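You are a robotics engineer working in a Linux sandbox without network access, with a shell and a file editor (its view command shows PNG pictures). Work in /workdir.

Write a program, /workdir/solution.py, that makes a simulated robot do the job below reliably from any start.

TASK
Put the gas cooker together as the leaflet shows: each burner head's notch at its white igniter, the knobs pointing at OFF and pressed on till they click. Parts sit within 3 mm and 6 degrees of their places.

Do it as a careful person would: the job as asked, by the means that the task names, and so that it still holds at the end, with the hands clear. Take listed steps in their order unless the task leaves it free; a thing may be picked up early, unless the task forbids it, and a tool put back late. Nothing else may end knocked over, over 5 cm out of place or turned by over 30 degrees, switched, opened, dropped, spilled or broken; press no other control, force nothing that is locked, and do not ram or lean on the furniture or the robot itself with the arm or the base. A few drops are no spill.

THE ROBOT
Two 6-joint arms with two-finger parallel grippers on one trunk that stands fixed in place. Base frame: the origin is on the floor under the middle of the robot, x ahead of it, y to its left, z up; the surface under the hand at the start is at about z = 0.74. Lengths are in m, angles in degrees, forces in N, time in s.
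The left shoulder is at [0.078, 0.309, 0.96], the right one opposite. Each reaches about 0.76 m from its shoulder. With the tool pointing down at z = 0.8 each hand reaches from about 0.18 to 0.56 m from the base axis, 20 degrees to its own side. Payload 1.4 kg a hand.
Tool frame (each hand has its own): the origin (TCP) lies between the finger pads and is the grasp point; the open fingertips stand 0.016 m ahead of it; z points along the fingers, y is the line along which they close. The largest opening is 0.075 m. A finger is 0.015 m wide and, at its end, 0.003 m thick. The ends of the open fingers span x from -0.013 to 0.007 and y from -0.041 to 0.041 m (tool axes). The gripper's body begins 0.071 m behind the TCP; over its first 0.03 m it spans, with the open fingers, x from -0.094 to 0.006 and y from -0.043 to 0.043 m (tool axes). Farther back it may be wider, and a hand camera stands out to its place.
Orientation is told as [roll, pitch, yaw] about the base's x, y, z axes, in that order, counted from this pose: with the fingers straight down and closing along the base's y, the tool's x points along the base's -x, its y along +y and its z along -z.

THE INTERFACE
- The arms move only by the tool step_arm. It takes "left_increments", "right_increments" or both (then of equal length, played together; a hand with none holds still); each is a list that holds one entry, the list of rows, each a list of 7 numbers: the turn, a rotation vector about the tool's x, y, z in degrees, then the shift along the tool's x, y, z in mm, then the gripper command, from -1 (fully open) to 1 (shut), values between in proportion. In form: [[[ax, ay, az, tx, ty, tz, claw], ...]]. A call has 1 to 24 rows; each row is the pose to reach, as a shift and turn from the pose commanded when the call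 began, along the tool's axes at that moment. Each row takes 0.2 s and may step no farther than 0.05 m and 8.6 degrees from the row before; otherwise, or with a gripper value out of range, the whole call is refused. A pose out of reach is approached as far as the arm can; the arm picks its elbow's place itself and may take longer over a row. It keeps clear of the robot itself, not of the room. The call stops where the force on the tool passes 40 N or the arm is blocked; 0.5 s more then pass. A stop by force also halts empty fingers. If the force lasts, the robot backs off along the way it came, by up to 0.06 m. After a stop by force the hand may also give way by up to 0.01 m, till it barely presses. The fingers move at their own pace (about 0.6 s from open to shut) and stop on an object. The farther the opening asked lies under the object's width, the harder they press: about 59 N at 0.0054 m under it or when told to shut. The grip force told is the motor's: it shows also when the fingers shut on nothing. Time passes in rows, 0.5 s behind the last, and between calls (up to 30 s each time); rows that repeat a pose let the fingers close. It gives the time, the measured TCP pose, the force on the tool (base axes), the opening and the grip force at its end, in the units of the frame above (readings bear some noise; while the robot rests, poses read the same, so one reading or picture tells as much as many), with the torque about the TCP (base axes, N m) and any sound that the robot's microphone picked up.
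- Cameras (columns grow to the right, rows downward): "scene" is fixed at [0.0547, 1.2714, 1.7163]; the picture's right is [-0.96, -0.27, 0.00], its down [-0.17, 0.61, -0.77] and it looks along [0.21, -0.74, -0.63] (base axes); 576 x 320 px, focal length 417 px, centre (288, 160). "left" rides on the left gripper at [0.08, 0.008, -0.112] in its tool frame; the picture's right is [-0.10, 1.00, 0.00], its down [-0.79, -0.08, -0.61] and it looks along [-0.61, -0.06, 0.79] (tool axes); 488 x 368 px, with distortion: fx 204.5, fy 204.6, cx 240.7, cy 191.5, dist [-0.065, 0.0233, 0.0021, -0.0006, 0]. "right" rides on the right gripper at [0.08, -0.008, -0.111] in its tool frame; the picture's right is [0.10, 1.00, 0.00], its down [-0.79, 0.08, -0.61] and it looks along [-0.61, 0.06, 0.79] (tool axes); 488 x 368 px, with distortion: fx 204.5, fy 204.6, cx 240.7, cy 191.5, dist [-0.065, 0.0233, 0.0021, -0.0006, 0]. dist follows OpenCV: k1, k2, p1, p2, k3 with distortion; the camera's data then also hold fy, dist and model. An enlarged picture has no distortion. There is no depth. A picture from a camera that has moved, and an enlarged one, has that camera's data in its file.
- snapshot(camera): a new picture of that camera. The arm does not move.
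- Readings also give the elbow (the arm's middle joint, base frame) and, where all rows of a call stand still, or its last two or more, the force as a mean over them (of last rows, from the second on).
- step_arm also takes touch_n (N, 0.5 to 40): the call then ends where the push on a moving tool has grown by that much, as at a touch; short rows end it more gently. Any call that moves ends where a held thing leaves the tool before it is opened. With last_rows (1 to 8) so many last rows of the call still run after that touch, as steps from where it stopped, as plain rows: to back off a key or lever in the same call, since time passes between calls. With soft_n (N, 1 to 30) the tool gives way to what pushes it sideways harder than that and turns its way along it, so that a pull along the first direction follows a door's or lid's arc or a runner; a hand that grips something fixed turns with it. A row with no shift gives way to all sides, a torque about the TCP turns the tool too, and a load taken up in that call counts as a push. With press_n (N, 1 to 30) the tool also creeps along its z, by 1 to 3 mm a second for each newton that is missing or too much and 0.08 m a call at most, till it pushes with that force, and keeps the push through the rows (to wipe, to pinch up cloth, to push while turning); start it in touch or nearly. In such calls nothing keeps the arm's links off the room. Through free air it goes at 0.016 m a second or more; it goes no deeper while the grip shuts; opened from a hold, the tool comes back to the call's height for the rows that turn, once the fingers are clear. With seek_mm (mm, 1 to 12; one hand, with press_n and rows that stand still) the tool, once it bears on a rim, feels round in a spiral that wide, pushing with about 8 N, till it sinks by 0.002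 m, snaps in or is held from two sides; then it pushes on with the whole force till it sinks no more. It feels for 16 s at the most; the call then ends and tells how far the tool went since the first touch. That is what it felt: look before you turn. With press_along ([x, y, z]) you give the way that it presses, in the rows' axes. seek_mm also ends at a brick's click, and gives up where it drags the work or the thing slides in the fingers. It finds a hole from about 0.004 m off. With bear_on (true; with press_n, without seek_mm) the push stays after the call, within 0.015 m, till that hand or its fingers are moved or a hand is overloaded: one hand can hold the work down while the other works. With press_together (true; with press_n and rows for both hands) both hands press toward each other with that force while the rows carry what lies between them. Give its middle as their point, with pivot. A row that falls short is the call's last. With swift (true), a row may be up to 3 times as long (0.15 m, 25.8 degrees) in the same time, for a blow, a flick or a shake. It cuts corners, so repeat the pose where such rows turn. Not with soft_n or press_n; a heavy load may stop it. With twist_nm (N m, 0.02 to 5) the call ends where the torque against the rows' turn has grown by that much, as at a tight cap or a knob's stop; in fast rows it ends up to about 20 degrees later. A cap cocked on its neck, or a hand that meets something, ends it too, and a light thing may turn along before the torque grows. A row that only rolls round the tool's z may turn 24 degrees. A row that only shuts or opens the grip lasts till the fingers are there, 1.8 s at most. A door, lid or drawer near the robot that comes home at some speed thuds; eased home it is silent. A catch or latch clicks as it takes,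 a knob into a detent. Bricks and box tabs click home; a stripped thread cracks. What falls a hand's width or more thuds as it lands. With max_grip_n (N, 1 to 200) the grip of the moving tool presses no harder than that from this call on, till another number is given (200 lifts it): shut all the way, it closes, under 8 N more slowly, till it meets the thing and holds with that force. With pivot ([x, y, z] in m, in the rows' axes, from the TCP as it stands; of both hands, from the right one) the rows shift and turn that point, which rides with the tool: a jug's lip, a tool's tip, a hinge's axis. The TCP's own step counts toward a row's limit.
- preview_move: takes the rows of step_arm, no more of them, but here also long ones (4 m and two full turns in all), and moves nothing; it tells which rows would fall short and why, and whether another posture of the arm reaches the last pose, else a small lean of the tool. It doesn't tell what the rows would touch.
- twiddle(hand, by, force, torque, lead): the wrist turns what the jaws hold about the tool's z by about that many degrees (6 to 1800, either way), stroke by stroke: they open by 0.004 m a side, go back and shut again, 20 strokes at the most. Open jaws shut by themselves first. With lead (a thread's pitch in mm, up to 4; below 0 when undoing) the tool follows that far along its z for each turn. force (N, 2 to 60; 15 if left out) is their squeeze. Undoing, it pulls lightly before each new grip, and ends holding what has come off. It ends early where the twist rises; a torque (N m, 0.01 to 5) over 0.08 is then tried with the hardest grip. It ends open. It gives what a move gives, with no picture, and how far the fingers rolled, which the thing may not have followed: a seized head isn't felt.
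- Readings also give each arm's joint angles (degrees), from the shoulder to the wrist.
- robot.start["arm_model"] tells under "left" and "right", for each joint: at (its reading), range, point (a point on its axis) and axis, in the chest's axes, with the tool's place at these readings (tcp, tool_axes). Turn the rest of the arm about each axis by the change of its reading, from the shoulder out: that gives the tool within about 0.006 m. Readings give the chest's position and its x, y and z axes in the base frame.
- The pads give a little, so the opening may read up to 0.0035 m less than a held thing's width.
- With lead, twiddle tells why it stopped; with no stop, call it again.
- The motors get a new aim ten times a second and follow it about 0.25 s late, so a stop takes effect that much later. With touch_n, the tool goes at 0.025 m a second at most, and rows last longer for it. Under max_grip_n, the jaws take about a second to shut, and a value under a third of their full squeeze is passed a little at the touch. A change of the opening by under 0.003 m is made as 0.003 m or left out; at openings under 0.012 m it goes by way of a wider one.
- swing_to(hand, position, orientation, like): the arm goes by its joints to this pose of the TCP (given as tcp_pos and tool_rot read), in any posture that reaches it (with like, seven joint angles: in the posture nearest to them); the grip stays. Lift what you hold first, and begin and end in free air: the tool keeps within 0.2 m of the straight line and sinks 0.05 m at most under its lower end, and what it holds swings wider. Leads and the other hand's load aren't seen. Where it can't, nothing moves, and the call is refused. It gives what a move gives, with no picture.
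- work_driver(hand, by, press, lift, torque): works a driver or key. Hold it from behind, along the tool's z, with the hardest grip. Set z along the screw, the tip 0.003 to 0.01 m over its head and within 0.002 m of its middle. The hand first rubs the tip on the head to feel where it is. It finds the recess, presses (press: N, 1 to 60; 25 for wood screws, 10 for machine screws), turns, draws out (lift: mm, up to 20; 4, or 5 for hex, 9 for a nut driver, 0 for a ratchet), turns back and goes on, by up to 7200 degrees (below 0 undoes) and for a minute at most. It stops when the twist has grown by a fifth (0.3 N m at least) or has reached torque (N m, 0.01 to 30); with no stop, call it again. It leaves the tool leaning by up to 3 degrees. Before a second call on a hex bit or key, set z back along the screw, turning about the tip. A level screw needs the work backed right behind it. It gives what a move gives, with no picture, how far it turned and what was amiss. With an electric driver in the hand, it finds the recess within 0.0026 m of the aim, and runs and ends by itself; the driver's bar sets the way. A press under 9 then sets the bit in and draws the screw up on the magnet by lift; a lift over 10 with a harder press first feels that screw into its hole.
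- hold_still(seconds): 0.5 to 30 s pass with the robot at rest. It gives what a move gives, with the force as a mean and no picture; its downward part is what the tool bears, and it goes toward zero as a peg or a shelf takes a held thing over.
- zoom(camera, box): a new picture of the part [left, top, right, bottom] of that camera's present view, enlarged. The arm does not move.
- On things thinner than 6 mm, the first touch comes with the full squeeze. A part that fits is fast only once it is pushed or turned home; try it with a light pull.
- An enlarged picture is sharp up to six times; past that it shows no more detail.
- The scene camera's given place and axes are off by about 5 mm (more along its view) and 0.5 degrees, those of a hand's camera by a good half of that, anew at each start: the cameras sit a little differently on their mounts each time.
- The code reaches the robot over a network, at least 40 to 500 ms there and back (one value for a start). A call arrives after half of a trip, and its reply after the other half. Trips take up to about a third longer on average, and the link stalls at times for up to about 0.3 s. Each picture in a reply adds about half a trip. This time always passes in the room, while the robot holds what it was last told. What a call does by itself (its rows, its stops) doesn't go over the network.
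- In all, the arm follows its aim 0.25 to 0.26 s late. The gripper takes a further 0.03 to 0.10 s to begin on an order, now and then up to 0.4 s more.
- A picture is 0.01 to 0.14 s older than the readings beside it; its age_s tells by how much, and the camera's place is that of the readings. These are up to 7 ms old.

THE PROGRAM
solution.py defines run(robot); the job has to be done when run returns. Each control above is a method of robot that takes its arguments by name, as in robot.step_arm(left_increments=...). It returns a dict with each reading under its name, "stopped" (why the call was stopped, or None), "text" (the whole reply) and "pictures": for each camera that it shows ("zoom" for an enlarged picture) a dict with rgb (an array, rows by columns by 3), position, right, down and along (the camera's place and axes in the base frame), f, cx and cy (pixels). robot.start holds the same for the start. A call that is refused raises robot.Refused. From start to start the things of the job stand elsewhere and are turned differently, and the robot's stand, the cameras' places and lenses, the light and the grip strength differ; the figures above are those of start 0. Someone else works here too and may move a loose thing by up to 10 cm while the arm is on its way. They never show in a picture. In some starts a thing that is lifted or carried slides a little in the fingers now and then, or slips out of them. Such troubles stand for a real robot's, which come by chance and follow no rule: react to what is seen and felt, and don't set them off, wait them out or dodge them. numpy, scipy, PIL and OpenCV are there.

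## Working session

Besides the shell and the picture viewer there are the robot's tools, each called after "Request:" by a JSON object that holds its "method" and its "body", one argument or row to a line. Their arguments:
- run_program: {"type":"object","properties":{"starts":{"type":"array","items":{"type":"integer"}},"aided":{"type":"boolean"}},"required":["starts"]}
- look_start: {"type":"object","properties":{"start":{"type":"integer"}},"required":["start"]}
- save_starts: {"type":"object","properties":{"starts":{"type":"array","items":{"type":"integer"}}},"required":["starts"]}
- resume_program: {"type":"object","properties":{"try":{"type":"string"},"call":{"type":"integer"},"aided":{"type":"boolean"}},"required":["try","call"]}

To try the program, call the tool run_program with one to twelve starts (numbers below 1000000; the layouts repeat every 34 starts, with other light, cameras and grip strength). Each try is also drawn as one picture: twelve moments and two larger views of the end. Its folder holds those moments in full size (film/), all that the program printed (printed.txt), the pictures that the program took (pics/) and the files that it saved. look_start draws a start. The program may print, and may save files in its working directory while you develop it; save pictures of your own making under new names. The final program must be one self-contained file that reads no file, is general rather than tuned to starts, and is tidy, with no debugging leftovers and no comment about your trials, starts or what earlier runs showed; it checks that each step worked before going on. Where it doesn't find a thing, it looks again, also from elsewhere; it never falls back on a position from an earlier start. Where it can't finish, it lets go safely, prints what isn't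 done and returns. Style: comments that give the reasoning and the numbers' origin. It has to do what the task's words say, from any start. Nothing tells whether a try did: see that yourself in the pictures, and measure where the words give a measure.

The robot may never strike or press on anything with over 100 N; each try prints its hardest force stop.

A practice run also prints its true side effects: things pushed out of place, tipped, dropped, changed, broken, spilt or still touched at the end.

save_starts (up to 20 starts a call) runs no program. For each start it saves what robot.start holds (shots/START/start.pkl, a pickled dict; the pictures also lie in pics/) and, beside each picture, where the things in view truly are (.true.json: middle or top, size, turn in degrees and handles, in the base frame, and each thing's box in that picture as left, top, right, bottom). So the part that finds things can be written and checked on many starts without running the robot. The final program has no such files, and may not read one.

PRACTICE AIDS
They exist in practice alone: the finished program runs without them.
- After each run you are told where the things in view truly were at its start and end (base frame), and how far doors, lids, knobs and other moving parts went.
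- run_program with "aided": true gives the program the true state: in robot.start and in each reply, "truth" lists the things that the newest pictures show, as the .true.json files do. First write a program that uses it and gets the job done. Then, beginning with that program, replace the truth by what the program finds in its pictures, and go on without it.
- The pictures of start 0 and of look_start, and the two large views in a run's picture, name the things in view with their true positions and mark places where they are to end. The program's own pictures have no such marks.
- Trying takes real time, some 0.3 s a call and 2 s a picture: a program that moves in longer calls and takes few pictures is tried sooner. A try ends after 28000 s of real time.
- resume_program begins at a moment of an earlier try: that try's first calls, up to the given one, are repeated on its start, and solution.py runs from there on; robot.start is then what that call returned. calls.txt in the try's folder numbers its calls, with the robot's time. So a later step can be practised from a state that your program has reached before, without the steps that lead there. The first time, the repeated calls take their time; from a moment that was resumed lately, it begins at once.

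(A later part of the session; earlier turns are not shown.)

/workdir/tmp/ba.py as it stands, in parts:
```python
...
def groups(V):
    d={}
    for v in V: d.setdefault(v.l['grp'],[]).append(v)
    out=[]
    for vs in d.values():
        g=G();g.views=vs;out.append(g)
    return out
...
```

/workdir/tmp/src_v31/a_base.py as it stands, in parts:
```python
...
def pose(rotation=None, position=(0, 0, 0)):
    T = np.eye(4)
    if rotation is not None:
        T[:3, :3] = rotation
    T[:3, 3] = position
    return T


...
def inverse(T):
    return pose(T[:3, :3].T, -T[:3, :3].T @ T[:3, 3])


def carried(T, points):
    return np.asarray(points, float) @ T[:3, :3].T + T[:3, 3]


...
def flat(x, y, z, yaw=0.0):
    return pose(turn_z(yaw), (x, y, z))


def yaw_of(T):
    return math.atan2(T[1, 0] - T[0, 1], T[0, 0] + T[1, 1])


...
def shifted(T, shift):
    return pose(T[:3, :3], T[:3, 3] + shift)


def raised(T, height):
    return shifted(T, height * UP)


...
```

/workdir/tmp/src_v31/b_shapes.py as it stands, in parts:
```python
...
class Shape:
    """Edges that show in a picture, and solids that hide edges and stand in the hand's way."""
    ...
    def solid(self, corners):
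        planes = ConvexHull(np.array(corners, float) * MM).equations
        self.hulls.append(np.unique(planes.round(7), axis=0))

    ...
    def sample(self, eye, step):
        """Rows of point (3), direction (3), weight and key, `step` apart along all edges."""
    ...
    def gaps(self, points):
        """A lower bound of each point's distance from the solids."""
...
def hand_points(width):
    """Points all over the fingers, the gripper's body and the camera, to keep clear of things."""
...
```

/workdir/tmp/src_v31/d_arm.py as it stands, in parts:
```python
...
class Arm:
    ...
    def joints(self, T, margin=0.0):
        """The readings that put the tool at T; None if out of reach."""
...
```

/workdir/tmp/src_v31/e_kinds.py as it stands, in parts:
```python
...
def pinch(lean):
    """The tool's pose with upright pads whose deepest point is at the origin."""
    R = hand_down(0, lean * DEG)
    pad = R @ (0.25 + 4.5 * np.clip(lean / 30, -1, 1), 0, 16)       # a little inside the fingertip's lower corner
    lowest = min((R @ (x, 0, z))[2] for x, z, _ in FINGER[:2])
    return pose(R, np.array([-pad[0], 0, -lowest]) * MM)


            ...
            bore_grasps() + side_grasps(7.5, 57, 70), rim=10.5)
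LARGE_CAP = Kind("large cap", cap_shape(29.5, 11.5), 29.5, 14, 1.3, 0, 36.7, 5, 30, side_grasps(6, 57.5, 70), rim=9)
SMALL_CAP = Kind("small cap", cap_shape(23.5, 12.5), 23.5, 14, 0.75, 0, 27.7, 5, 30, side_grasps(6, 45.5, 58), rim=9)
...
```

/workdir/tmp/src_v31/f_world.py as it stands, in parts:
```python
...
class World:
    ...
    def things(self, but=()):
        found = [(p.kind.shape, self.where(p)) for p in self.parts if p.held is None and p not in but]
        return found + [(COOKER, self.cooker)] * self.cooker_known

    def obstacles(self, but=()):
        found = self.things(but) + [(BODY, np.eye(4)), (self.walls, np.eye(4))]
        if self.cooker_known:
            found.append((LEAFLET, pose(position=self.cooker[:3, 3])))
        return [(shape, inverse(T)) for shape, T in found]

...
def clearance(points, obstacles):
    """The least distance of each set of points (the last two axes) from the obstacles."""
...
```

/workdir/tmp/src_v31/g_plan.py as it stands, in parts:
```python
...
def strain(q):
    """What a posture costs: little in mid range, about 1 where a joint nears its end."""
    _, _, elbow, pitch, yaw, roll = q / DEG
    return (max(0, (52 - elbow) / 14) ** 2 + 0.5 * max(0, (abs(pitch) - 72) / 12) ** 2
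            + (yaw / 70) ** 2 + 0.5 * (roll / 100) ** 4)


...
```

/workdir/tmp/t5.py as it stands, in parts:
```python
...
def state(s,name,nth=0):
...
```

View /workdir/runs/031_start44/film.png

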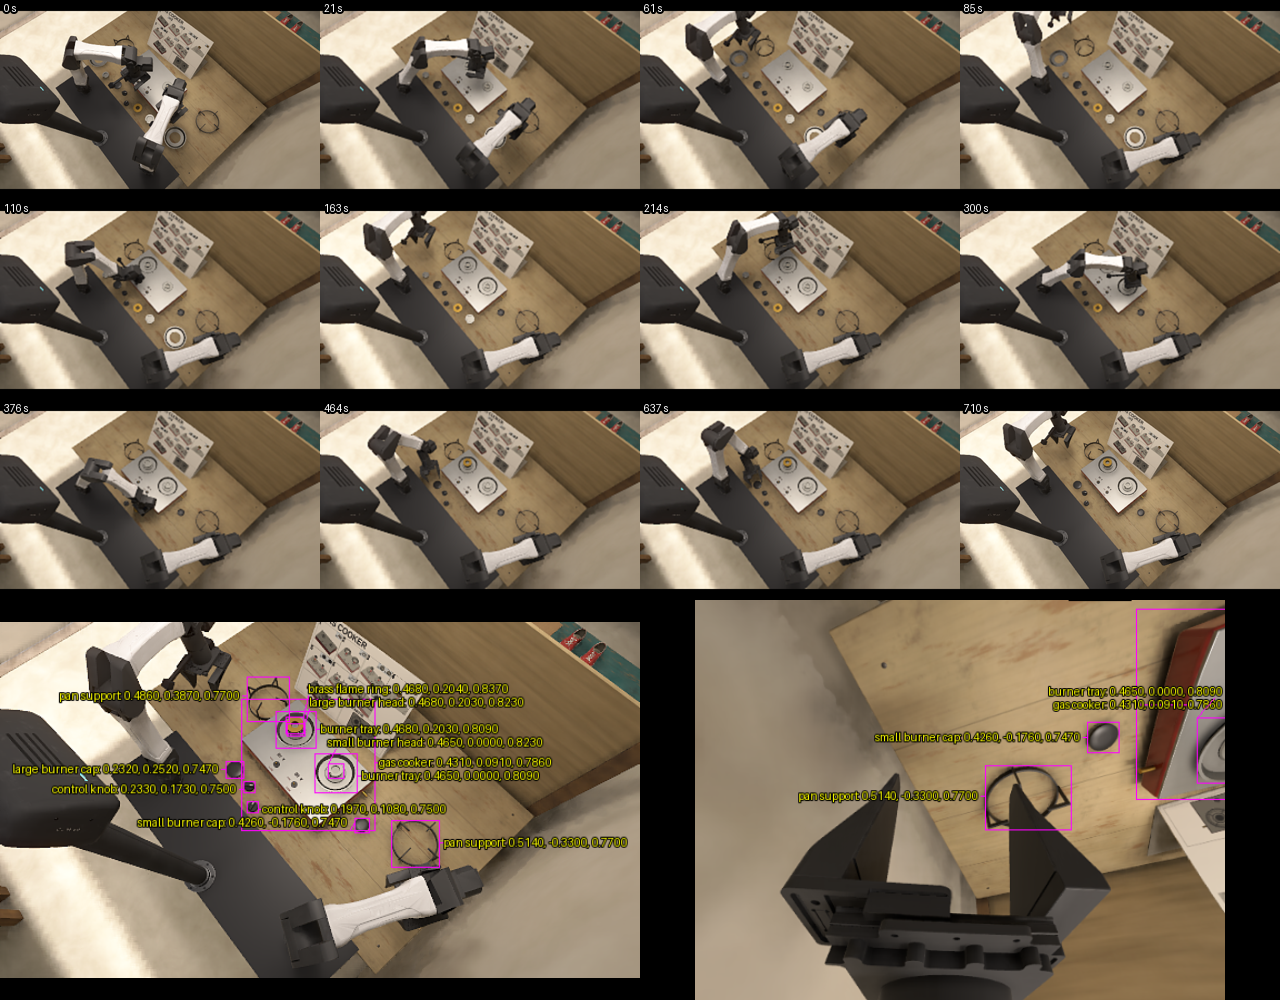

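```bash
cd /workdir && cat tmp/plan.py; cat tmp/thaw.py; ls shots | tr '\n' ' '; cat c.sh o.sh
```

```text
import sys,pickle,time;sys.path[:0]=['/workdir','/workdir/tmp']
from main import *
from lay import things,cooker
NAMES={'burner tray':TRAY,'large burner head':LARGE_HEAD,'small burner head':SMALL_HEAD,'brass flame ring':RING,'large burner cap':LARGE_CAP,'small burner cap':SMALL_CAP,'pan support':SUPPORT,'control knob':KNOB}
class Rb: pass
def fill(w,T):
    C=cooker(T);w.state[18:]=C[0,3],C[1,3],yaw_of(C);w.cooker_known=True
    w.parts=[Part(NAMES[t['name']],flat(*t['centre'][:2],TABLE,t['yaw']*DEG+NAMES[t['name']].yaw)) for t in T if t['name'] in NAMES]
    w.note_ground()
def desc(w,p,plan):
    if not np.isfinite(plan.cost): return 'NONE'
    g=plan.grasp;a=plan.arm;q0=a.joints(g.tool(w.where(p)@g.swing));q1=a.joints(g.tool(plan.spot if plan.seat is None else w.cooker@plan.seat))
    return '%s%.1f%s l%d e%d/%d r%d/%d'%(a.name[0].upper(),plan.cost,'*' if plan.seat is None else '',math.acos(-g.place[2,2])/DEG+.5,q0[2]/DEG,q1[2]/DEG,q0[5]/DEG,q1[5]/DEG)
if __name__=='__main__':
  for s in map(int,sys.argv[1:]):
    r=Rb();r.start=pickle.load(open(f'shots/{s}/start.pkl','rb'));w=World(r);fill(w,things(s));t0=time.time();out=[]
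    for step in STEPS:
        for kind,at in sorted(step,key=lambda j:-carried(w.cooker,[j[1][0]*MM,0,0])[1]):
            p=max([p for p in w.parts if p.kind is kind and p.seat is None],key=lambda p:p.place[1,3])
            seat=flat(at[0]*MM,at[1]*MM,kind.seated,kind.yaw);o=[]
            for _ in range(4):
                plan=make_plan(w,p,seat);o.append(desc(w,p,plan))
                if plan.spot is None: break
                p.place=plan.spot
            p.seat=seat
            if len(o)>1 or plan.cost>1.8: out.append(kind.name+': '+' > '.join(o))
    print(s,'%.0fs'%(time.time()-t0),' | '.join(out),flush=True)
import sys,pickle,glob
sys.path[:0]=['/workdir','/workdir/tmp']
import main
from main import *
np.set_printoptions(precision=2,suppress=True,linewidth=200)
K={k.name:k for k in KINDS}
class R:
    start=pickle.load(open(glob.glob('/workdir/shots/*/start.pkl')[0],'rb'))
    class Refused(Exception): pass
def thaw(f):
    w=World(R);w.state[:]=f['state'];w.covariance=f['cov'].copy();w.sides=list(f['sides']);w.widen([(0,0,0)]);w.ground=f['ground'];w.cooker_known=True
    for name,place,seat,held,home in f['parts']:
        p=Part(K[name],place);p.seat,p.held,p.home=seat,held,home;w.parts.append(p)
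    for a,g in zip(w.arms,f['arms']): a.q,a.play,a.mount,a.width,a.opening=g['q'],g['play'],g['mount'],g['width'],g['opening']
    return w
0 1 10 11 12 13 14 15 16 17 18 19 2 20 21 22 23 24 25 26 27 28 29 3 30 31 32 33 4 5 6 7 8 9 #!/bin/bash
# one line a stage; $2: grep pattern
./o.sh $1 170 | sed -n '/^looked/,$p' | grep -v -E 'see_cooker  q0.[45-9]|see_part .* q0.[7-9]|see_seated .* q0.[7-9]|may_go True' | sed -E 's/ +/ /g; s/\["(left|right) joints[^]]*\]"?,?\]?//; s/Trying anew, as/TRY/; s/; the commanded.*//; s/a move ended early: //; s/ swing 0//; s/ tilt 0 / /' | paste -sd' ' | sed -E 's/ (((large|small|pan|flame) )?(knob|tray|head|ring|cap|support) (left|right|NO) )/\n\1/g; s/ (INSPECT|tile|Stopped)/\n\1/g; s/miss //g; s/  +/ /g' | grep -E "${2:-.}" | cut -c1-${3:-900}
#!/bin/bash
# compact view of a run's out.txt
f=$(ls -d /workdir/runs/$1* | head -1)/out.txt
grep -v -E 'see_cooker  q0.(5[5-9]|[6-9])|see_load .* q0.[6-9]|^  File|^    [~^ ]+$' $f | cut -c1-${2:-160}
```

```bash
cd /workdir && cat > tmp/t10.py <<'EOF'
from t5 import *
def solids(width):
    s=Shape();half=width/MM/2
    for side in(-1,1):
        for rows in (FINGER[:4],np.vstack([FINGER[[2,3,4,7]],FINGER_BACK])):
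            s.solid([(x,side*(half+y),z) for x,z,t in rows for y in (0,t)])
    s.box((-94,-43,-101),(6,43,-71))
    return s
def edges(w,part):
    P=np.vstack([carried(T,s.sample(np.array([0,0,1.]),.005)[:,:3]) for s,T in w.things(but=[part])]+[carried(w.cooker,CORNERS)])
    return P[np.linalg.norm(P-part.place[:3,3],axis=1)<.16]
def brute(s,name,nth,variants,hs=5,ls=4):
    w,part,seat=state(s,name,nth);obs=w.obstacles(but=[part]);E=edges(w,part)
    print(s,name,part.place[:3,3],'cooker',w.state[18:],len(E))
    for depth,opening in variants:
        res=[];H=hand_points(opening*MM);S=solids(opening*MM)
        for arm in w.arms:
            for lean in range(-32,53,ls):
                for h in range(0,360,hs):
                    T=part.place@flat(0,0,0,h*DEG)@shifted(pinch(lean),np.array([0,0,depth])*MM)
                    if arm.joints(T,2*DEG) is None or arm.joints(raised(T,.03),2*DEG) is None: continue
                    g=min(clearance(carried(raised(T,z),H),obs) for z in (0,.03))
                    if g<0: continue
                    r=S.gaps(carried(inverse(T),E)).min()
                    res.append((round(min(g,r)/MM,1),round(g/MM,1),arm.name[0],lean,round(yaw_of(T@pose(FLIP))/DEG),round(strain(arm.joints(T)),1)))
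        res=[tuple(x.item() if hasattr(x,'item') else x for x in r) for r in sorted(res,reverse=True)]
        print('  ',depth,opening,res[:7],'| right',[r for r in res if r[2]=='r'][:3])
if __name__=='__main__':
    brute(10,'large cap',0,((6,70),(8,64)))
    brute(10,'large cap',0,((6,70),(8,64)),10,12)
EOF
export PYTHONPATH=$PYTHONPATH:tmp; python tmp/t10.py
```

```text
10 large cap [0.232 0.252 0.74 ] cooker [ 0.431  0.106 -1.588] 175
   6 70 [(7.8, 7.8, 'l', -20, 81, 0.2), (7.0, 8.7, 'l', -24, 81, 0.2), (7.0, 7.0, 'l', -16, 81, 0.2), (6.6, 6.6, 'l', -32, 86, 0.2), (6.3, 6.3, 'l', -28, 86, 0.2), (6.2, 9.5, 'l', -28, 81, 0.2), (6.1, 6.1, 'l', -12, 81, 0.2)] | right [(5.2, 5.2, 'r', 48, 91, 0.1), (5.1, 5.1, 'r', 44, 91, 0.0), (5.0, 5.0, 'r', 44, 96, 0.1)]
   8 64 [(10.8, 10.8, 'l', -20, 81, 0.2), (10.4, 11.6, 'l', -24, 81, 0.2), (9.9, 9.9, 'l', -16, 81, 0.2), (9.6, 12.5, 'l', -28, 81, 0.2), (9.6, 9.6, 'l', -32, 86, 0.2), (9.2, 9.2, 'l', -28, 86, 0.2), (9.1, 9.6, 'l', -8, 76, 0.1)] | right [(8.1, 8.1, 'r', 44, 91, 0.0), (8.0, 8.0, 'r', 40, 91, 0.0), (8.0, 8.0, 'r', 36, 91, 0.0)]
10 large cap [0.232 0.252 0.74 ] cooker [ 0.431  0.106 -1.588] 175
   6 70 [(7.8, 7.8, 'l', -20, 81, 0.2), (5.6, 10.3, 'l', -32, 81, 0.2), (5.3, 5.3, 'l', -8, 81, 0.2), (5.0, 5.0, 'r', 40, 91, 0.0), (4.7, 4.7, 'r', 28, 91, 0.0), (4.6, 4.6, 'l', -32, -89, 0.1), (4.3, 4.3, 'l', 16, 91, 0.8)] | right [(5.0, 5.0, 'r', 40, 91, 0.0), (4.7, 4.7, 'r', 28, 91, 0.0), (3.7, 3.7, 'r', 52, 91, 0.1)]
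   8 64 [(10.8, 10.8, 'l', -20, 81, 0.2), (9.0, 13.3, 'l', -32, 81, 0.2), (8.2, 8.2, 'l', -8, 81, 0.2), (8.0, 8.0, 'r', 40, 91, 0.0), (7.7, 7.7, 'r', 28, 91, 0.0), (7.6, 7.6, 'l', -32, -89, 0.1), (7.3, 7.3, 'l', 16, 91, 0.8)] | right [(8.0, 8.0, 'r', 40, 91, 0.0), (7.7, 7.7, 'r', 28, 91, 0.0), (6.6, 6.6, 'r', 40, 101, 0.1)]
```

```bash
cd /workdir && ./o.sh 031_start57 220 | grep -n -E -A14 '^knob' | head -50 | cut -c1-260
```

```text
138:knob left cost 7.9 lean 12 span 34 swing 0 from [0.184, 0.188, 0.74] tilt 0 via [0.32 0.47] t=388
139-     273_see_part knob q0.87 k0.00 [-1.2 3.1 0.5|0.1 -0.0 -1.5]
140-   may_go True
141-     274_see_part knob q0.00 k0.00 [0.0 0.0 0.0|0.0 0.0 0.0]
142-   NOT THERE
143-  tile left [0.18 0.19 0.74] knob:0.17@0.19,0.19,0.74 knob:0.17@0.25,0.16,0.74 2 cpu 5 TRUE []
144-    id knob [0.19 0.19 0.74] 285 knob:0.89/0.00/t1 290 knob:0.58/0.52/t34 291 knob:0.57/0.32/t13 -> None
145-    id knob [0.25 0.16 0.74] 304 knob:0.43/0.91/t88 308 knob:0.40/0.92/t89 306 knob:0.31/0.85/t91 -> None
146-  tile left [0.28 0.31 0.74] knob:0.25@0.18,0.19,0.74 knob:0.25@0.31,0.33,0.74 knob:0.25@0.30,0.31,0.81 knob:0.22@0.33,0.33,0.74 9 cpu 5 TRUE []
147-    id knob [0.18 0.19 0.74] 331 knob:0.92/0.93/t1 323 knob:0.92/0.93/t1 322 knob:0.91/0.92/t0 -> knob [0.184, 0.187, 0.75] tilt 0
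148:knob left cost 7.8 lean 12 span 11 swing 0 from [0.184, 0.187, 0.74] tilt 0 via [0.32 0.47] t=417
149-     333_see_part knob q0.82 k0.00 [-2.1 2.3 0.2|0.1 -0.1 -0.4]
150-   may_go True
151-     334_see_part knob q0.00 k0.00 [0.0 0.0 0.0|0.0 0.0 0.0]
152-   NOT THERE
153-  tile left [0.18 0.18 0.74] knob:0.18@0.25,0.14,0.74 knob:0.16@0.19,0.19,0.74 2 cpu 5 TRUE []
154-    id knob [0.25 0.14 0.74] 345 knob:0.42/0.92/t89 346 knob:0.42/0.92/t89 348 knob:0.38/0.91/t89 -> None
155-  tile left [0.28 0.31 0.74] knob:0.24@0.32,0.33,0.74 knob:0.24@0.18,0.19,0.74 knob:0.23@0.30,0.31,0.81 knob:0.18@0.30,0.33,0.74 10 cpu 5 TRUE []
156-    id knob [0.32 0.33 0.74] 370 knob:1.00/0.00/t92 367 knob:0.99/0.00/t92 366 knob:0.77/0.00/t65 -> None
157-    id knob [0.3  0.31 0.81] 389 knob:0.65/0.85/t116 387 knob:0.53/0.05/t68 390 knob:0.44/0.83/t91 -> None
158-    id knob [0.3  0.21 0.81] 403 knob:0.46/0.79/t111 405 knob:0.43/0.88/t114 401 knob:0.30/0.00/t68 -> None
159-    id knob [0.3  0.18 0.81] 422 knob:0.45/0.81/t111 423 knob:0.44/0.88/t114 425 knob:0.43/0.84/t114 -> None
160-    id knob [0.29 0.31 0.83] 443 knob:0.51/0.79/t116 441 knob:0.42/0.00/t65 444 knob:0.41/0.00/t90 -> None
161-    id knob [0.25 0.16 0.74] 461 knob:0.37/0.79/t79 455 knob:0.27/0.82/t87 462 knob:0.25/0.00/t85 -> None
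162-  tile left [0.28 0.03 0.74] knob:0.21@0.25,0.14,0.74 knob:0.18@0.31,0.08,0.81 knob:0.16@0.31,0.17,0.81 knob:0.13@0.31,0.11,0.83 4 cpu 5 TRUE []
--
179:knob left cost 5.9 lean 22 span 34 swing 0 from [0.544, 0.062, 0.836] tilt 48 ASIDE t=526
180-     723_see_part knob q0.57 k0.87 [8.7 4.8 -13.9|2.1 -0.6 -0.6]
181-     724_see_part knob q0.49 k0.23 [9.1 2.4 -2.7|-3.3 4.5 0.0]
182-   NOT THERE
183-  tile left [0.54 0.07 0.8 ] knob:0.32@0.55,0.12,0.83 knob:0.30@0.56,0.07,0.83 knob:0.30@0.64,0.03,0.74 knob:0.29@0.69,0.03,0.74 49 cpu 10 TRUE []
184-    id knob [0.55 0.12 0.83] 735 knob:0.55/0.00/t51 737 knob:0.54/0.00/t49 736 knob:0.50/0.00/t47 -> None
185-    id knob [0.56 0.07 0.83] 755 knob:0.55/0.03/t51 754 knob:0.54/0.00/t49 753 knob:0.47/0.00/t47 -> None
186-    id knob [0.64 0.03 0.74] 772 knob:0.53/0.01/t49 774 knob:0.51/0.90/t79 773 knob:0.49/0.00/t47 -> None
187-    id knob [0.56 0.05 0.83] 792 knob:0.45/0.00/t80 793 knob:0.42/0.00/t103 795 knob:0.37/0.59/t132 -> None
188-    id knob [0.63 0.11 0.74] 808 knob:0.61/0.00/t49 809 knob:0.57/0.00/t49 807 knob:0.54/0.00/t49 -> None
189-    id knob [0.55 0.15 0.83] 827 knob:0.43/0.00/t50 826 knob:0.42/0.00/t47 833 knob:0.39/0.81/t91 -> None
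190-    id knob [0.64 0.07 0.74] 845 knob:0.81/0.01/t49 843 knob:0.59/0.00/t49 844 knob:0.54/0.02/t49 -> None
191-    id knob [0.55 0.18 0.83] 870 knob:0.51/0.92/t92 868 knob:0.49/0.00/t115 866 knob:0.42/0.00/t91 -> None
192-    id knob [0.55 0.09 0.83] 880 knob:0.61/0.09/t50 881 knob:0.48/0.00/t47 882 knob:0.43/0.73/t133 -> knob [0.568, 0.07, 0.835] tilt 50
193-INSPECT t=551
--
206:knob left cost 1.2 lean 0 span 34 swing 0 from [0.247, 0.152, 0.74] tilt 0  t=608
207-     907_see_part knob q0.82 k0.87 [3.0 3.4 1.8|0.1 -0.3 -0.4]
208-   may_go True
209-     908_see_part knob q0.82 k0.82 [-0.8 -0.7 1.7|0.1 -0.2 0.8]
210-   at [0.7 -1.6 0.4|0.3 0.2 0.3]
211-   held [1.0 1.0 0.6|0.6 -0.1 1.4] width 32.9
212-   miss [1.6 0.6 34.0|0.2 0.2 -0.3]
213-   miss [-0.1 0.2 17.7|0.3 0.1 -0.6]
```

```bash
cd /workdir && cat mont.py | head -30; python mont.py tmp/m.png 3 runs/031_start57/ov/27[34]_* runs/031_start57/ov/33[34]_* runs/031_start57/ov/72[34]_* 2>&1 | tail -3
```

```text
import sys, cv2, numpy as np
def mont(files, out, cols=3, scale=1.0, label=True):
    ims=[]
    for f in files:
        im=cv2.imread(f) if isinstance(f,str) else f
        if scale!=1: im=cv2.resize(im,None,fx=scale,fy=scale,interpolation=cv2.INTER_CUBIC if scale>1 else cv2.INTER_AREA)
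        im=im.copy()
        if label and isinstance(f,str): cv2.putText(im,f.split('/')[-1][:-4],(3,12),cv2.FONT_HERSHEY_SIMPLEX,0.45,(0,255,255),1)
        ims.append(im)
    h=max(i.shape[0] for i in ims); w=max(i.shape[1] for i in ims)
    rows=(len(ims)+cols-1)//cols
    M=np.zeros((rows*h,cols*w,3),np.uint8)
    for k,im in enumerate(ims):
        r,c=divmod(k,cols); M[r*h:r*h+im.shape[0],c*w:c*w+im.shape[1]]=im
    cv2.imwrite(out,M)
if __name__=='__main__':
    mont(sys.argv[4:],sys.argv[1],int(sys.argv[2]),float(sys.argv[3]))
    mont(sys.argv[4:],sys.argv[1],int(sys.argv[2]),float(sys.argv[3]))
                                                   ~~~~~^^^^^^^^^^^^^
ValueError: could not convert string to float: 'runs/031_start57/ov/273_see_part.png'
```

```bash
cd /workdir && python mont.py tmp/m.png 3 0.9 runs/031_start57/ov/27[34]_* runs/031_start57/ov/285_* runs/031_start57/ov/334_* runs/031_start57/ov/72[34]_*
```

```text
(no output)
```

View /workdir/tmp/m.png

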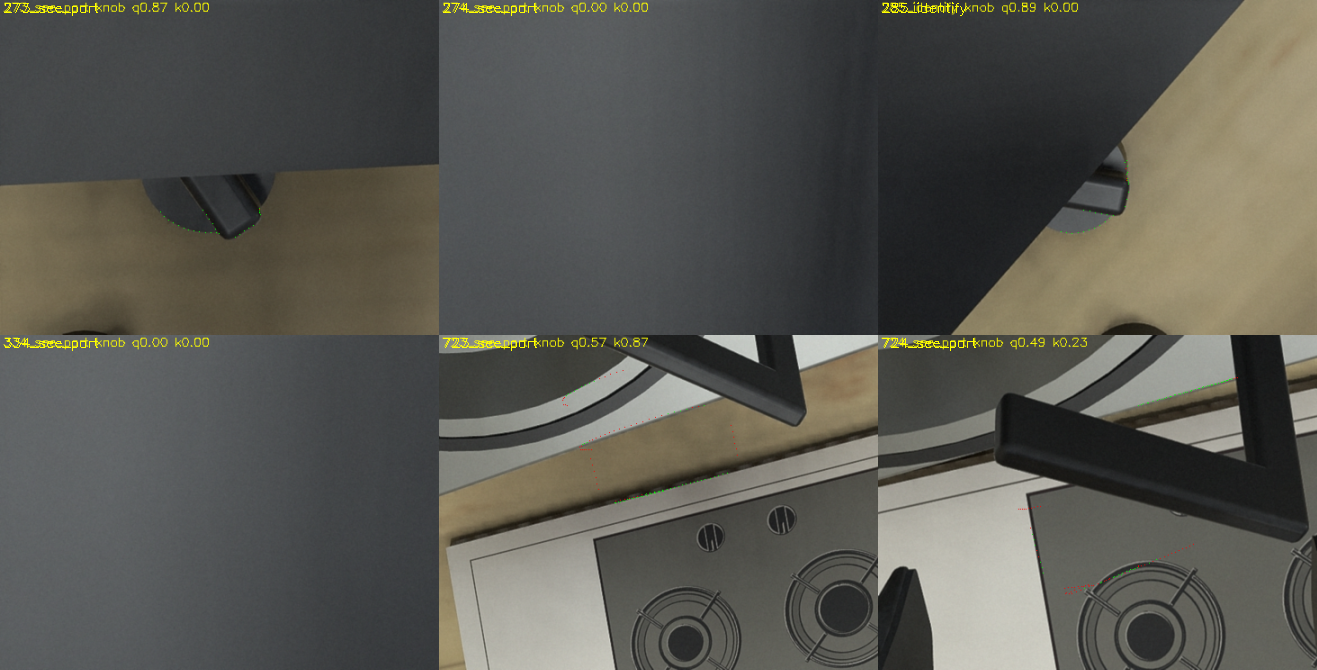

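```bash
cd /workdir && grep -h 'see_load' runs/031_start44/out.txt | awk '{print $1,$2,$3,$4,$5,$6}' | grep -E 'q0.[0-5]' | paste -sd' '; for r in runs/031_*; do grep -h see_load $r/out.txt | grep -o -E '[a-z ]+ q0.[0-5][0-9]' | sed 's/see_load//' | sort | awk -v r=$r '{printf "%s ", $0} END{print r}'; done | cut -c1-400
```

```text
106_see_load large head q0.55 k0.58 [-1.1 136_see_load small head q0.49 k0.53 [-0.0 139_see_load small head q0.58 k0.56 [0.0 145_see_load small head q0.58 k0.41 [0.1 148_see_load small head q0.53 k0.42 [0.0 151_see_load small head q0.54 k0.46 [-0.1 154_see_load small head q0.44 k0.31 [0.0 168_see_load small head q0.51 k0.12 [0.0 174_see_load small head q0.49 k0.11 [-0.0 177_see_load small head q0.49 k0.27 [-0.1 256_see_load small head q0.56 k0.27 [0.0 259_see_load small head q0.52 k0.04 [-0.2 262_see_load small head q0.54 k0.11 [-0.0 265_see_load small head q0.57 k0.22 [-0.0 268_see_load small head q0.44 k0.30 [0.2 291_see_load small head q0.59 k0.60 [0.0 294_see_load small head q0.56 k0.35 [0.1
load pan support q0.29 load pan support q0.51 load pan support q0.55 load small cap q0.56 load small cap q0.57 runs/031_start37
load pan support q0.55 load pan support q0.57 load pan support q0.58 load tray q0.59 runs/031_start38
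load pan support q0.54 load pan support q0.54 load pan support q0.56 load pan support q0.58 load pan support q0.58 runs/031_start40
load pan support q0.53 load pan support q0.57 runs/031_start42
load large head q0.55 load small head q0.44 load small head q0.44 load small head q0.49 load small head q0.49 load small head q0.49 load small head q0.51 load small head q0.52 load small head q0.53 load small head q0.54 load small head q0.54 load small head q0.56 load small head q0.56 load small head q0.57 load small head q0.58 load small head q0.58 load small head q0.59 runs/031_start44
load pan support q0.59 runs/031_start46
load pan support q0.54 load pan support q0.54 load pan support q0.55 load pan support q0.57 load tray q0.58 runs/031_start47
runs/031_start53
load pan support q0.55 load pan support q0.59 runs/031_start54
load tray q0.59 runs/031_start57
load large cap q0.58 load pan support q0.53 load pan support q0.56 load pan support q0.58 runs/031_start58
load pan support q0.54 load pan support q0.55 load pan support q0.55 load pan support q0.58 load pan support q0.59 runs/031_start59
```

```bash
cd /workdir && cat tmp/hid.py; ./o.sh 031_start44 150 | sed -n '/t=256/,/INSPECT/p'
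```

```text
"""identify on all recorded hunt cases, judged by the truth"""
import sys,inspect
from hc import *
NAMES={'burner tray':TRAY,'large burner head':LARGE_HEAD,'small burner head':SMALL_HEAD,'brass flame ring':RING,'large burner cap':LARGE_CAP,'small burner cap':SMALL_CAP,'pan support':SUPPORT,'control knob':KNOB}
def cases(runs,false_too=0):
    for run in runs:
        try: C=load(run)
        except FileNotFoundError: continue
        k=0
        for c in C:
            if c['what']!='id': continue
            g,where=c['args'][:2];w,arm,e=setup(c)
            known=[w.where(p)[:3,3] for p in w.parts if p.kind is K[g] and p.held is None]
            T=[t for t in c['truth'] or [] if NAMES.get(t['name']) is K[g] and np.linalg.norm(np.array(t['centre'][:2])-where[:2])<.032 and all(np.linalg.norm(np.array(t['centre'][:2])-p[:2])>.024 for p in known)]
            if T or (false_too and (k:=k+1)%false_too==0 and k<=false_too*70): yield run,c,w,arm,e,(T[0] if T else None)
if __name__=='__main__':
    ok=bad=miss=fp=n=0;t0=time.time()
    for run,c,w,arm,e,t in cases(sys.argv[2:],int(sys.argv[1])):
        g,where=c['args'][:2];m=len(w.parts);res=[];_l=main.locate
        def loc(view,kind,*a,**k):
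            s=_l(view,kind,*a,**k);res.append((kind,s));return s
        main.locate=loc
        e.identify(arm,K[g],*c['args'][1:len(inspect.signature(e.identify).parameters)-1]);main.locate=_l
        p=w.parts[-1] if len(w.parts)>m else None;n+=1
        res.sort(key=lambda r:-r[1].length*(r[1].quality-.5));s=' '.join('%s:%.2f/t%.0f/L%.0f/w%.2f'%(k.name.replace(' ','_'),s.quality,tilt_of(arm.eye@s.place)/DEG,s.length,s.weakest) for k,s in res[:3])
        if t is None:
            if p: fp+=1;print('FALSE',run,c['n'],g,where,s)
        elif p is None: miss+=1;print('MISS ',run,c['n'],g,where,'true',t['centre'],t.get('tilt'),s)
        elif abs(tilt_of(p.place)/DEG-t.get('tilt',0))<8: ok+=1
        else: bad+=1;print('WRONG',run,c['n'],g,where,'true',t['centre'],t.get('tilt'),s)
    print('ok',ok,'wrong',bad,'miss',miss,'false',fp,'of',n,'%.0fs'%(time.time()-t0))
small head left cost 0.3 lean 12 span 45 swing 0 from [0.28, 0.51, 0.74] tilt 0  t=256
     130_see_part small head q0.91 k0.84 [0.3 0.1 -0.2|0.5 0.2 -0.2]
   may_go True
     131_see_part small head q0.83 k0.88 [-0.4 -1.2 -1.2|0.4 0.4 0.0]
   at [1.1 0.3 -0.2|-0.1 0.3 0.0]
   held [0.5 1.0 0.7|0.6 0.3 0.0] width 44.6
   miss [-2.1 -2.4 32.4|-0.5 1.0 -0.1]
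     136_see_load small head q0.49 k0.53 [-0.0 -0.0 0.0|-0.1 0.1 0.1]
   miss [-1.0 -3.7 12.0|-0.8 0.7 -0.2]
     139_see_load small head q0.58 k0.56 [0.0 -0.0 0.0|-0.1 -0.0 -0.0]
   miss [0.3 -2.3 13.7|-0.6 0.4 -0.2]
   miss [-0.1 -1.9 14.1|-0.6 0.4 -0.0]
     145_see_load small head q0.58 k0.41 [0.1 0.0 -0.1|0.0 -0.0 -0.2]
   miss [0.2 -0.6 14.3|-0.1 0.1 -0.2]
     148_see_load small head q0.53 k0.42 [0.0 0.0 -0.0|-0.0 -0.1 0.1]
   miss [0.9 0.4 11.0|0.0 -0.1 0.0]
   rub
     151_see_load small head q0.54 k0.46 [-0.1 -0.0 0.1|0.0 0.1 -0.0]
     153_see_cooker  q0.39 k0.00 [0.3 0.8 -2.4|-0.1 0.2 -0.1]
   miss [-0.9 -0.4 11.3|0.1 -0.5 0.3]
   press 4
     154_see_load small head q0.44 k0.31 [0.0 0.0 0.0|0.1 -0.2 0.1]
Trying anew, as the small head is not seen in the fingers.
   release small head [0.279, 0.509, 0.739] tilt 0 lean 12
INSPECT t=315
```

```bash
cd /workdir && python mont.py tmp/m.png 3 0.9 runs/031_start44/ov/13[36]_see_load* runs/031_start44/ov/15[34]_* runs/031_start44/ov/168_* runs/031_start44/ov/259_* ; ./o.sh 031_start44 150 | sed -n '/t=324/,/flame ring left/p' | grep -E 'miss|rub|press|SEATED' | paste -sd' '; ./o.sh 031_start44 150 | sed -n '/t=519/,/t=622/p' | grep -E 'miss|rub|press|SEATED|Try' | paste -sd' ' | sed 's/  */ /g'
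```

```text
   miss [-2.4 -1.6 33.8|-0.6 1.0 0.0]    miss [0.2 1.1 19.8|0.2 0.2 0.0]    miss [-0.2 0.5 9.8|0.2 0.2 0.1]    press 4    miss [-0.4 -0.3 0.5|0.1 -0.0 -0.2]    SEATED small head [-0.3 0.1 0.0|0.2 0.0 -0.0]
 miss [-2.5 -1.1 35.4|-0.4 0.7 0.4] miss [0.2 1.7 19.0|0.4 0.2 0.2] miss [0.4 0.4 15.9|0.2 -0.1 -0.8] miss [2.1 2.8 14.3|0.8 -0.3 0.1] rub Trying anew, as the small head is not seen in the fingers. SEATED flame ring [0.1 -0.1 0.0|-0.2 0.1 -0.0] SEATED tray [0.1 -0.0 0.0|-0.3 -0.1 -0.0] SEATED tray [0.1 0.1 0.0|-0.4 -0.3 -0.0] miss [1.5 1.3 49.8|1.4 -0.4 0.1] miss [1.5 0.4 19.6|0.1 -0.3 -0.4] miss [1.4 0.3 15.3|0.0 -0.3 -0.2] miss [0.2 -0.3 7.0|0.1 -0.2 0.1] press 4 miss [0.1 -0.1 0.1|0.2 -0.2 0.0] SEATED small head [0.1 -0.2 0.0|0.2 -0.3 0.1]
```

View /workdir/tmp/m.png

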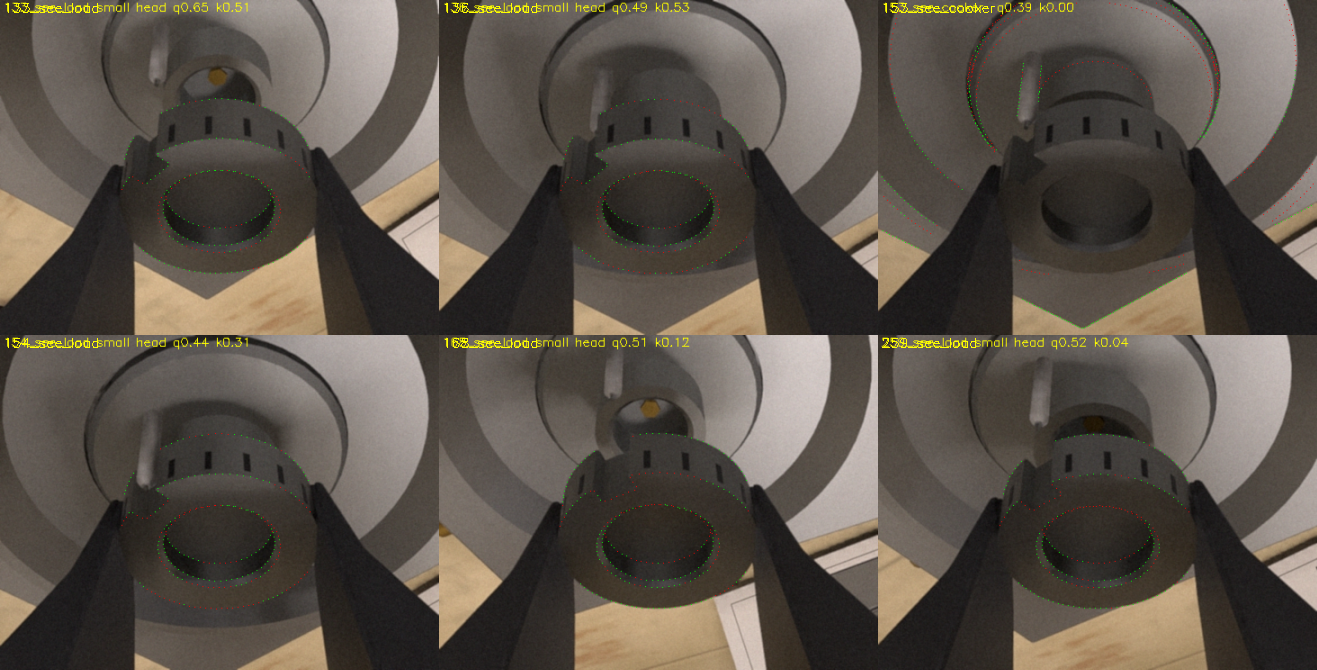

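```bash
cd /workdir && cat > tmp/rubs.py <<'EOF'
import sys,glob,re,collections
R=collections.defaultdict(list);N=collections.Counter()
for f in sorted(sum((glob.glob(f'runs/{r}_*/out.txt') for r in sys.argv[1:]),[])):
    kind=None;seq=[]
    def end():
        if kind and any(s[0]=='[' for s in seq):
            N[kind]+=1
            if 'rub' in seq:
                i=seq.index('rub');R[kind].append(f.split('/')[1].replace('start','')+' '+' '.join(seq[max(0,i-2):i+6]))
    for l in open(f):
        m=re.match(r'([a-z ]+) (left|right) cost',l)
        if m: end();kind=m[1];seq=[]
        m=re.match(r'   miss \[(\S+) (\S+) (\S+)\|',l)
        if m: seq.append('[%s,%s h%s]'%m.groups())
        if l.startswith('   rub'): seq.append('rub')
        if l.startswith('   press'): seq.append('P')
    end()
for k in N:
    print(k,len(R[k]),'of',N[k])
    for s in R[k][-12:]: print('    ',s[:130])
EOF
python tmp/rubs.py 028 029 030 031
```

```text
tray 15 of 47
     029_16 [1.0,-0.0 h14.9] [1.0,0.0 h4.4] rub [-0.7,-0.3 h0.1]
     029_2 [1.4,-0.1 h16.5] [1.5,-0.1 h5.2] rub [0.3,-0.0 h1.2]
     029_23 [0.1,0.8 h10.1] [1.3,0.5 h4.8] rub [-0.8,-0.7 h1.7]
     029_23 [-0.4,0.5 h5.6] [-0.4,-1.2 h4.1] rub [-0.1,-0.4 h-0.3]
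     029_24 [-0.5,0.2 h11.9] [1.1,0.0 h4.6] rub [-0.5,-0.8 h0.5]
     029_24 [-0.3,-1.4 h8.5] [2.0,-0.9 h9.2] rub [0.0,-0.4 h0.9]
     031_37 [-0.9,0.8 h7.1] [0.6,1.5 h5.6] rub [-0.2,0.1 h0.4]
     031_38 [0.3,-0.1 h12.3] [-0.3,0.1 h4.3] rub [0.7,-0.8 h-0.5]
     031_40 [0.5,-1.3 h12.4] [-0.6,-2.3 h7.9] rub [0.7,1.1 h-0.5]
     031_54 [-0.2,-0.2 h9.4] [0.4,-0.7 h4.3] rub [0.5,0.3 h0.1]
     031_58 [0.1,-1.2 h14.6] [2.0,-1.1 h5.7] rub [0.0,0.8 h-0.2]
     031_59 [-1.7,-1.8 h7.4] [1.4,-1.1 h4.4] rub [0.2,0.3 h-0.6]
large head 3 of 23
     029_2 [0.1,1.3 h19.4] [0.0,3.4 h17.2] rub [0.3,0.1 h12.3] [0.1,-0.6 h16.5] [-0.9,4.6 h15.1] rub [-0.1,1.6 h15.4]
     031_58 [-0.1,0.3 h15.4] [-0.2,2.0 h10.7] rub [0.2,-0.3 h4.4] P [-0.2,0.6 h0.3]
     031_59 [0.0,1.0 h16.9] [-2.5,-2.6 h15.6] rub [0.9,0.8 h11.0] P [1.4,-1.1 h0.6]
small head 7 of 25
     029_16 [-0.3,-0.9 h13.5] [0.5,0.6 h11.9] rub [-0.3,-0.7 h3.6] P [0.3,0.6 h0.3]
     029_23 [0.5,-0.3 h14.9] [1.9,2.6 h11.3] rub [-1.0,0.1 h7.2] P [-0.3,0.8 h0.3]
     029_9 [-1.7,0.4 h14.0] [0.4,2.2 h12.1] rub [-0.6,-0.6 h8.6] P [-0.3,0.1 h0.5]
     031_37 [1.1,0.6 h18.0] [1.2,1.3 h11.4] rub [-0.0,-0.3 h5.5] P [0.3,0.6 h0.3]
     031_44 [0.2,-0.6 h14.3] [0.9,0.4 h11.0] rub [-0.9,-0.4 h11.3] P
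     031_44 [0.4,0.4 h15.9] [2.1,2.8 h14.3] rub
     031_53 [0.5,-0.4 h20.7] [1.6,2.7 h12.6] rub [2.6,2.1 h13.3] [2.5,2.5 h18.4] [-0.6,0.0 h18.3] [1.9,2.1 h13.1] rub
flame ring 3 of 27
     029_12 [8.5,6.3 h5.1] [-7.7,-7.4 h6.5] rub [7.2,6.6 h-0.6]
     029_12 [-0.7,-0.2 h14.6] [13.2,1.4 h4.7] rub [10.0,0.3 h-0.2]
     029_2 [-0.1,0.4 h16.1] [0.9,-0.5 h7.0] rub [-1.0,-0.0 h3.8] P [-0.7,0.1 h0.4]
large cap 5 of 31
     029_11 [-1.2,-0.0 h14.4] [-0.7,-0.1 h4.4] rub [-0.7,-0.5 h0.7]
     029_14 [1.6,1.2 h7.2] [3.2,-0.7 h7.1] rub [-0.0,-0.5 h1.1]
     029_23 [0.0,0.0 h8.5] [0.8,0.4 h3.2] rub [1.5,-0.2 h-0.0]
     031_53 [-0.7,-0.7 h12.7] [0.1,0.2 h3.6] rub [-0.6,0.2 h0.6]
     031_59 [-0.1,-0.3 h11.0] [0.4,0.4 h4.0] rub [-0.4,1.1 h0.1]
small cap 3 of 19
     029_14 [1.1,-0.7 h9.3] [2.9,-0.7 h5.6] rub [0.4,-0.0 h1.8]
     031_53 [0.1,-0.5 h8.7] [0.5,-0.6 h3.7] rub [0.7,0.2 h0.0]
     031_58 [-0.7,0.8 h8.1] [1.4,-0.9 h4.2] rub [1.1,-0.5 h2.9] P [0.1,0.1 h-0.1]
pan support 13 of 40
     029_11 [0.3,-0.6 h18.2] [0.7,2.3 h17.0] rub [-0.2,-1.2 h9.9] P [-0.2,-1.3 h2.7] P [-0.2,-0.5 h1.0]
     029_12 [-0.3,-0.7 h18.5] [4.1,0.4 h17.3] rub [3.4,-0.4 h16.8] [0.9,0.2 h18.1] [4.6,0.6 h17.2] rub [3.0,0.1 h17.0]
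     029_12 [-0.4,1.2 h19.9] [1.2,-3.9 h12.2] rub [-0.5,1.9 h10.1] P [-0.2,0.2 h0.8]
     029_2 [-0.6,0.2 h20.9] [-0.5,-1.1 h12.5] rub [-1.4,-0.5 h5.6] P [0.2,-0.9 h0.5]
     029_9 [0.3,1.3 h20.0] [1.8,0.5 h12.5] rub [-1.0,-1.3 h10.5] P [0.1,0.4 h3.3] P [-0.2,0.2 h1.3]
     031_47 [0.0,-1.4 h17.1] [1.7,2.5 h12.7] rub [-0.5,2.1 h10.3] P [-1.0,1.1 h2.0]
     031_47 [1.1,0.7 h24.5] [0.6,-0.9 h16.2] rub [0.0,0.4 h10.6] P [0.4,0.7 h4.0] P [0.2,0.7 h2.2]
     031_53 [-0.1,-2.6 h14.7] [-0.8,2.1 h13.0] rub [-0.5,-1.2 h7.7] P [-0.8,-0.4 h0.9]
     031_54 [-0.1,0.5 h24.0] [1.2,1.6 h15.1] rub [1.1,-0.1 h13.8] [-0.2,1.4 h20.1] [0.5,0.8 h20.0] [1.5,1.6 h13.0] rub
     031_54 [-1.1,-0.4 h16.8] [-0.0,-0.1 h13.8] rub [-1.8,0.3 h2.5] P [0.3,0.2 h1.0]
     031_58 [-0.8,0.3 h16.9] [1.0,0.1 h12.5] rub [-1.3,-0.5 h8.3] P [0.5,-1.0 h1.9]
     031_59 [0.6,0.7 h18.3] [-0.8,0.2 h13.8] rub [-0.3,-0.1 h6.3] P [-0.5,0.4 h0.9]
knob 14 of 36
     029_2 [0.0,0.1 h21.8] [0.3,-0.4 h11.2] rub [-1.2,-1.0 h6.5] P [0.3,-1.2 h2.2] P [0.1,-0.8 h2.0]
     029_23 [-0.6,0.9 h11.5] [-0.1,-1.2 h10.1] rub [-0.3,-1.0 h6.6] P [0.0,-0.9 h4.0] P [0.2,-0.9 h3.9]
     031_38 [0.5,-1.5 h14.7] [0.0,1.5 h11.5] rub [-0.2,-0.8 h8.9] P [-0.4,-0.7 h3.0] P [-0.4,-0.7 h3.0]
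     031_40 [-0.4,-3.0 h14.1] [-0.4,-0.2 h9.1] rub [-1.1,0.6 h4.5] P [0.0,0.2 h1.1] P [-0.1,0.4 h1.0]
     031_40 [-0.4,0.1 h12.6] [-0.2,1.1 h10.2] rub [-1.6,0.7 h6.4] P [-1.7,1.2 h1.6] P [-1.6,1.1 h1.5]
     031_42 [0.2,0.4 h12.7] [0.0,0.3 h12.5] rub [-0.5,0.4 h13.0] [-0.8,-0.6 h12.2] rub [-2.2,0.9 h13.2] [-2.2,0.9 h13.0]
     031_47 [-0.0,-1.5 h14.6] [0.3,-2.3 h10.4] rub [1.5,-0.8 h5.3] P [1.4,-1.7 h2.2] P [2.3,-2.6 h2.2]
     031_53 [-0.1,0.4 h14.3] [0.4,1.0 h9.7] rub [-0.5,0.2 h6.5] P [-0.1,0.9 h2.3] P [-0.5,0.5 h1.9]
     031_54 [-0.2,-0.7 h13.1] [0.0,-0.2 h9.4] rub [-0.7,-0.0 h6.7] P [-0.8,-0.5 h1.4] P [-0.5,-0.7 h1.2]
     031_58 [0.3,2.7 h16.0] [-1.1,2.4 h12.1] rub [-1.1,2.3 h12.3] [-1.2,-1.8 h13.5] [-1.1,-1.6 h13.6] [-1.0,-1.6 h13.7] [-0.9,-0.1 h9.2
     031_59 [1.2,-0.2 h14.5] [1.0,-0.8 h10.0] rub [0.6,-0.6 h4.1] P [0.3,-1.5 h0.2] P [0.3,-1.6 h0.2]
     031_59 [-1.4,-2.1 h15.1] [-0.5,-5.7 h12.1] rub [-1.0,-2.5 h12.0] [4.0,1.2 h12.1] [-1.3,-5.1 h18.1] [3.0,0.1 h11.7] [-1.3,-4.2 h11.
```

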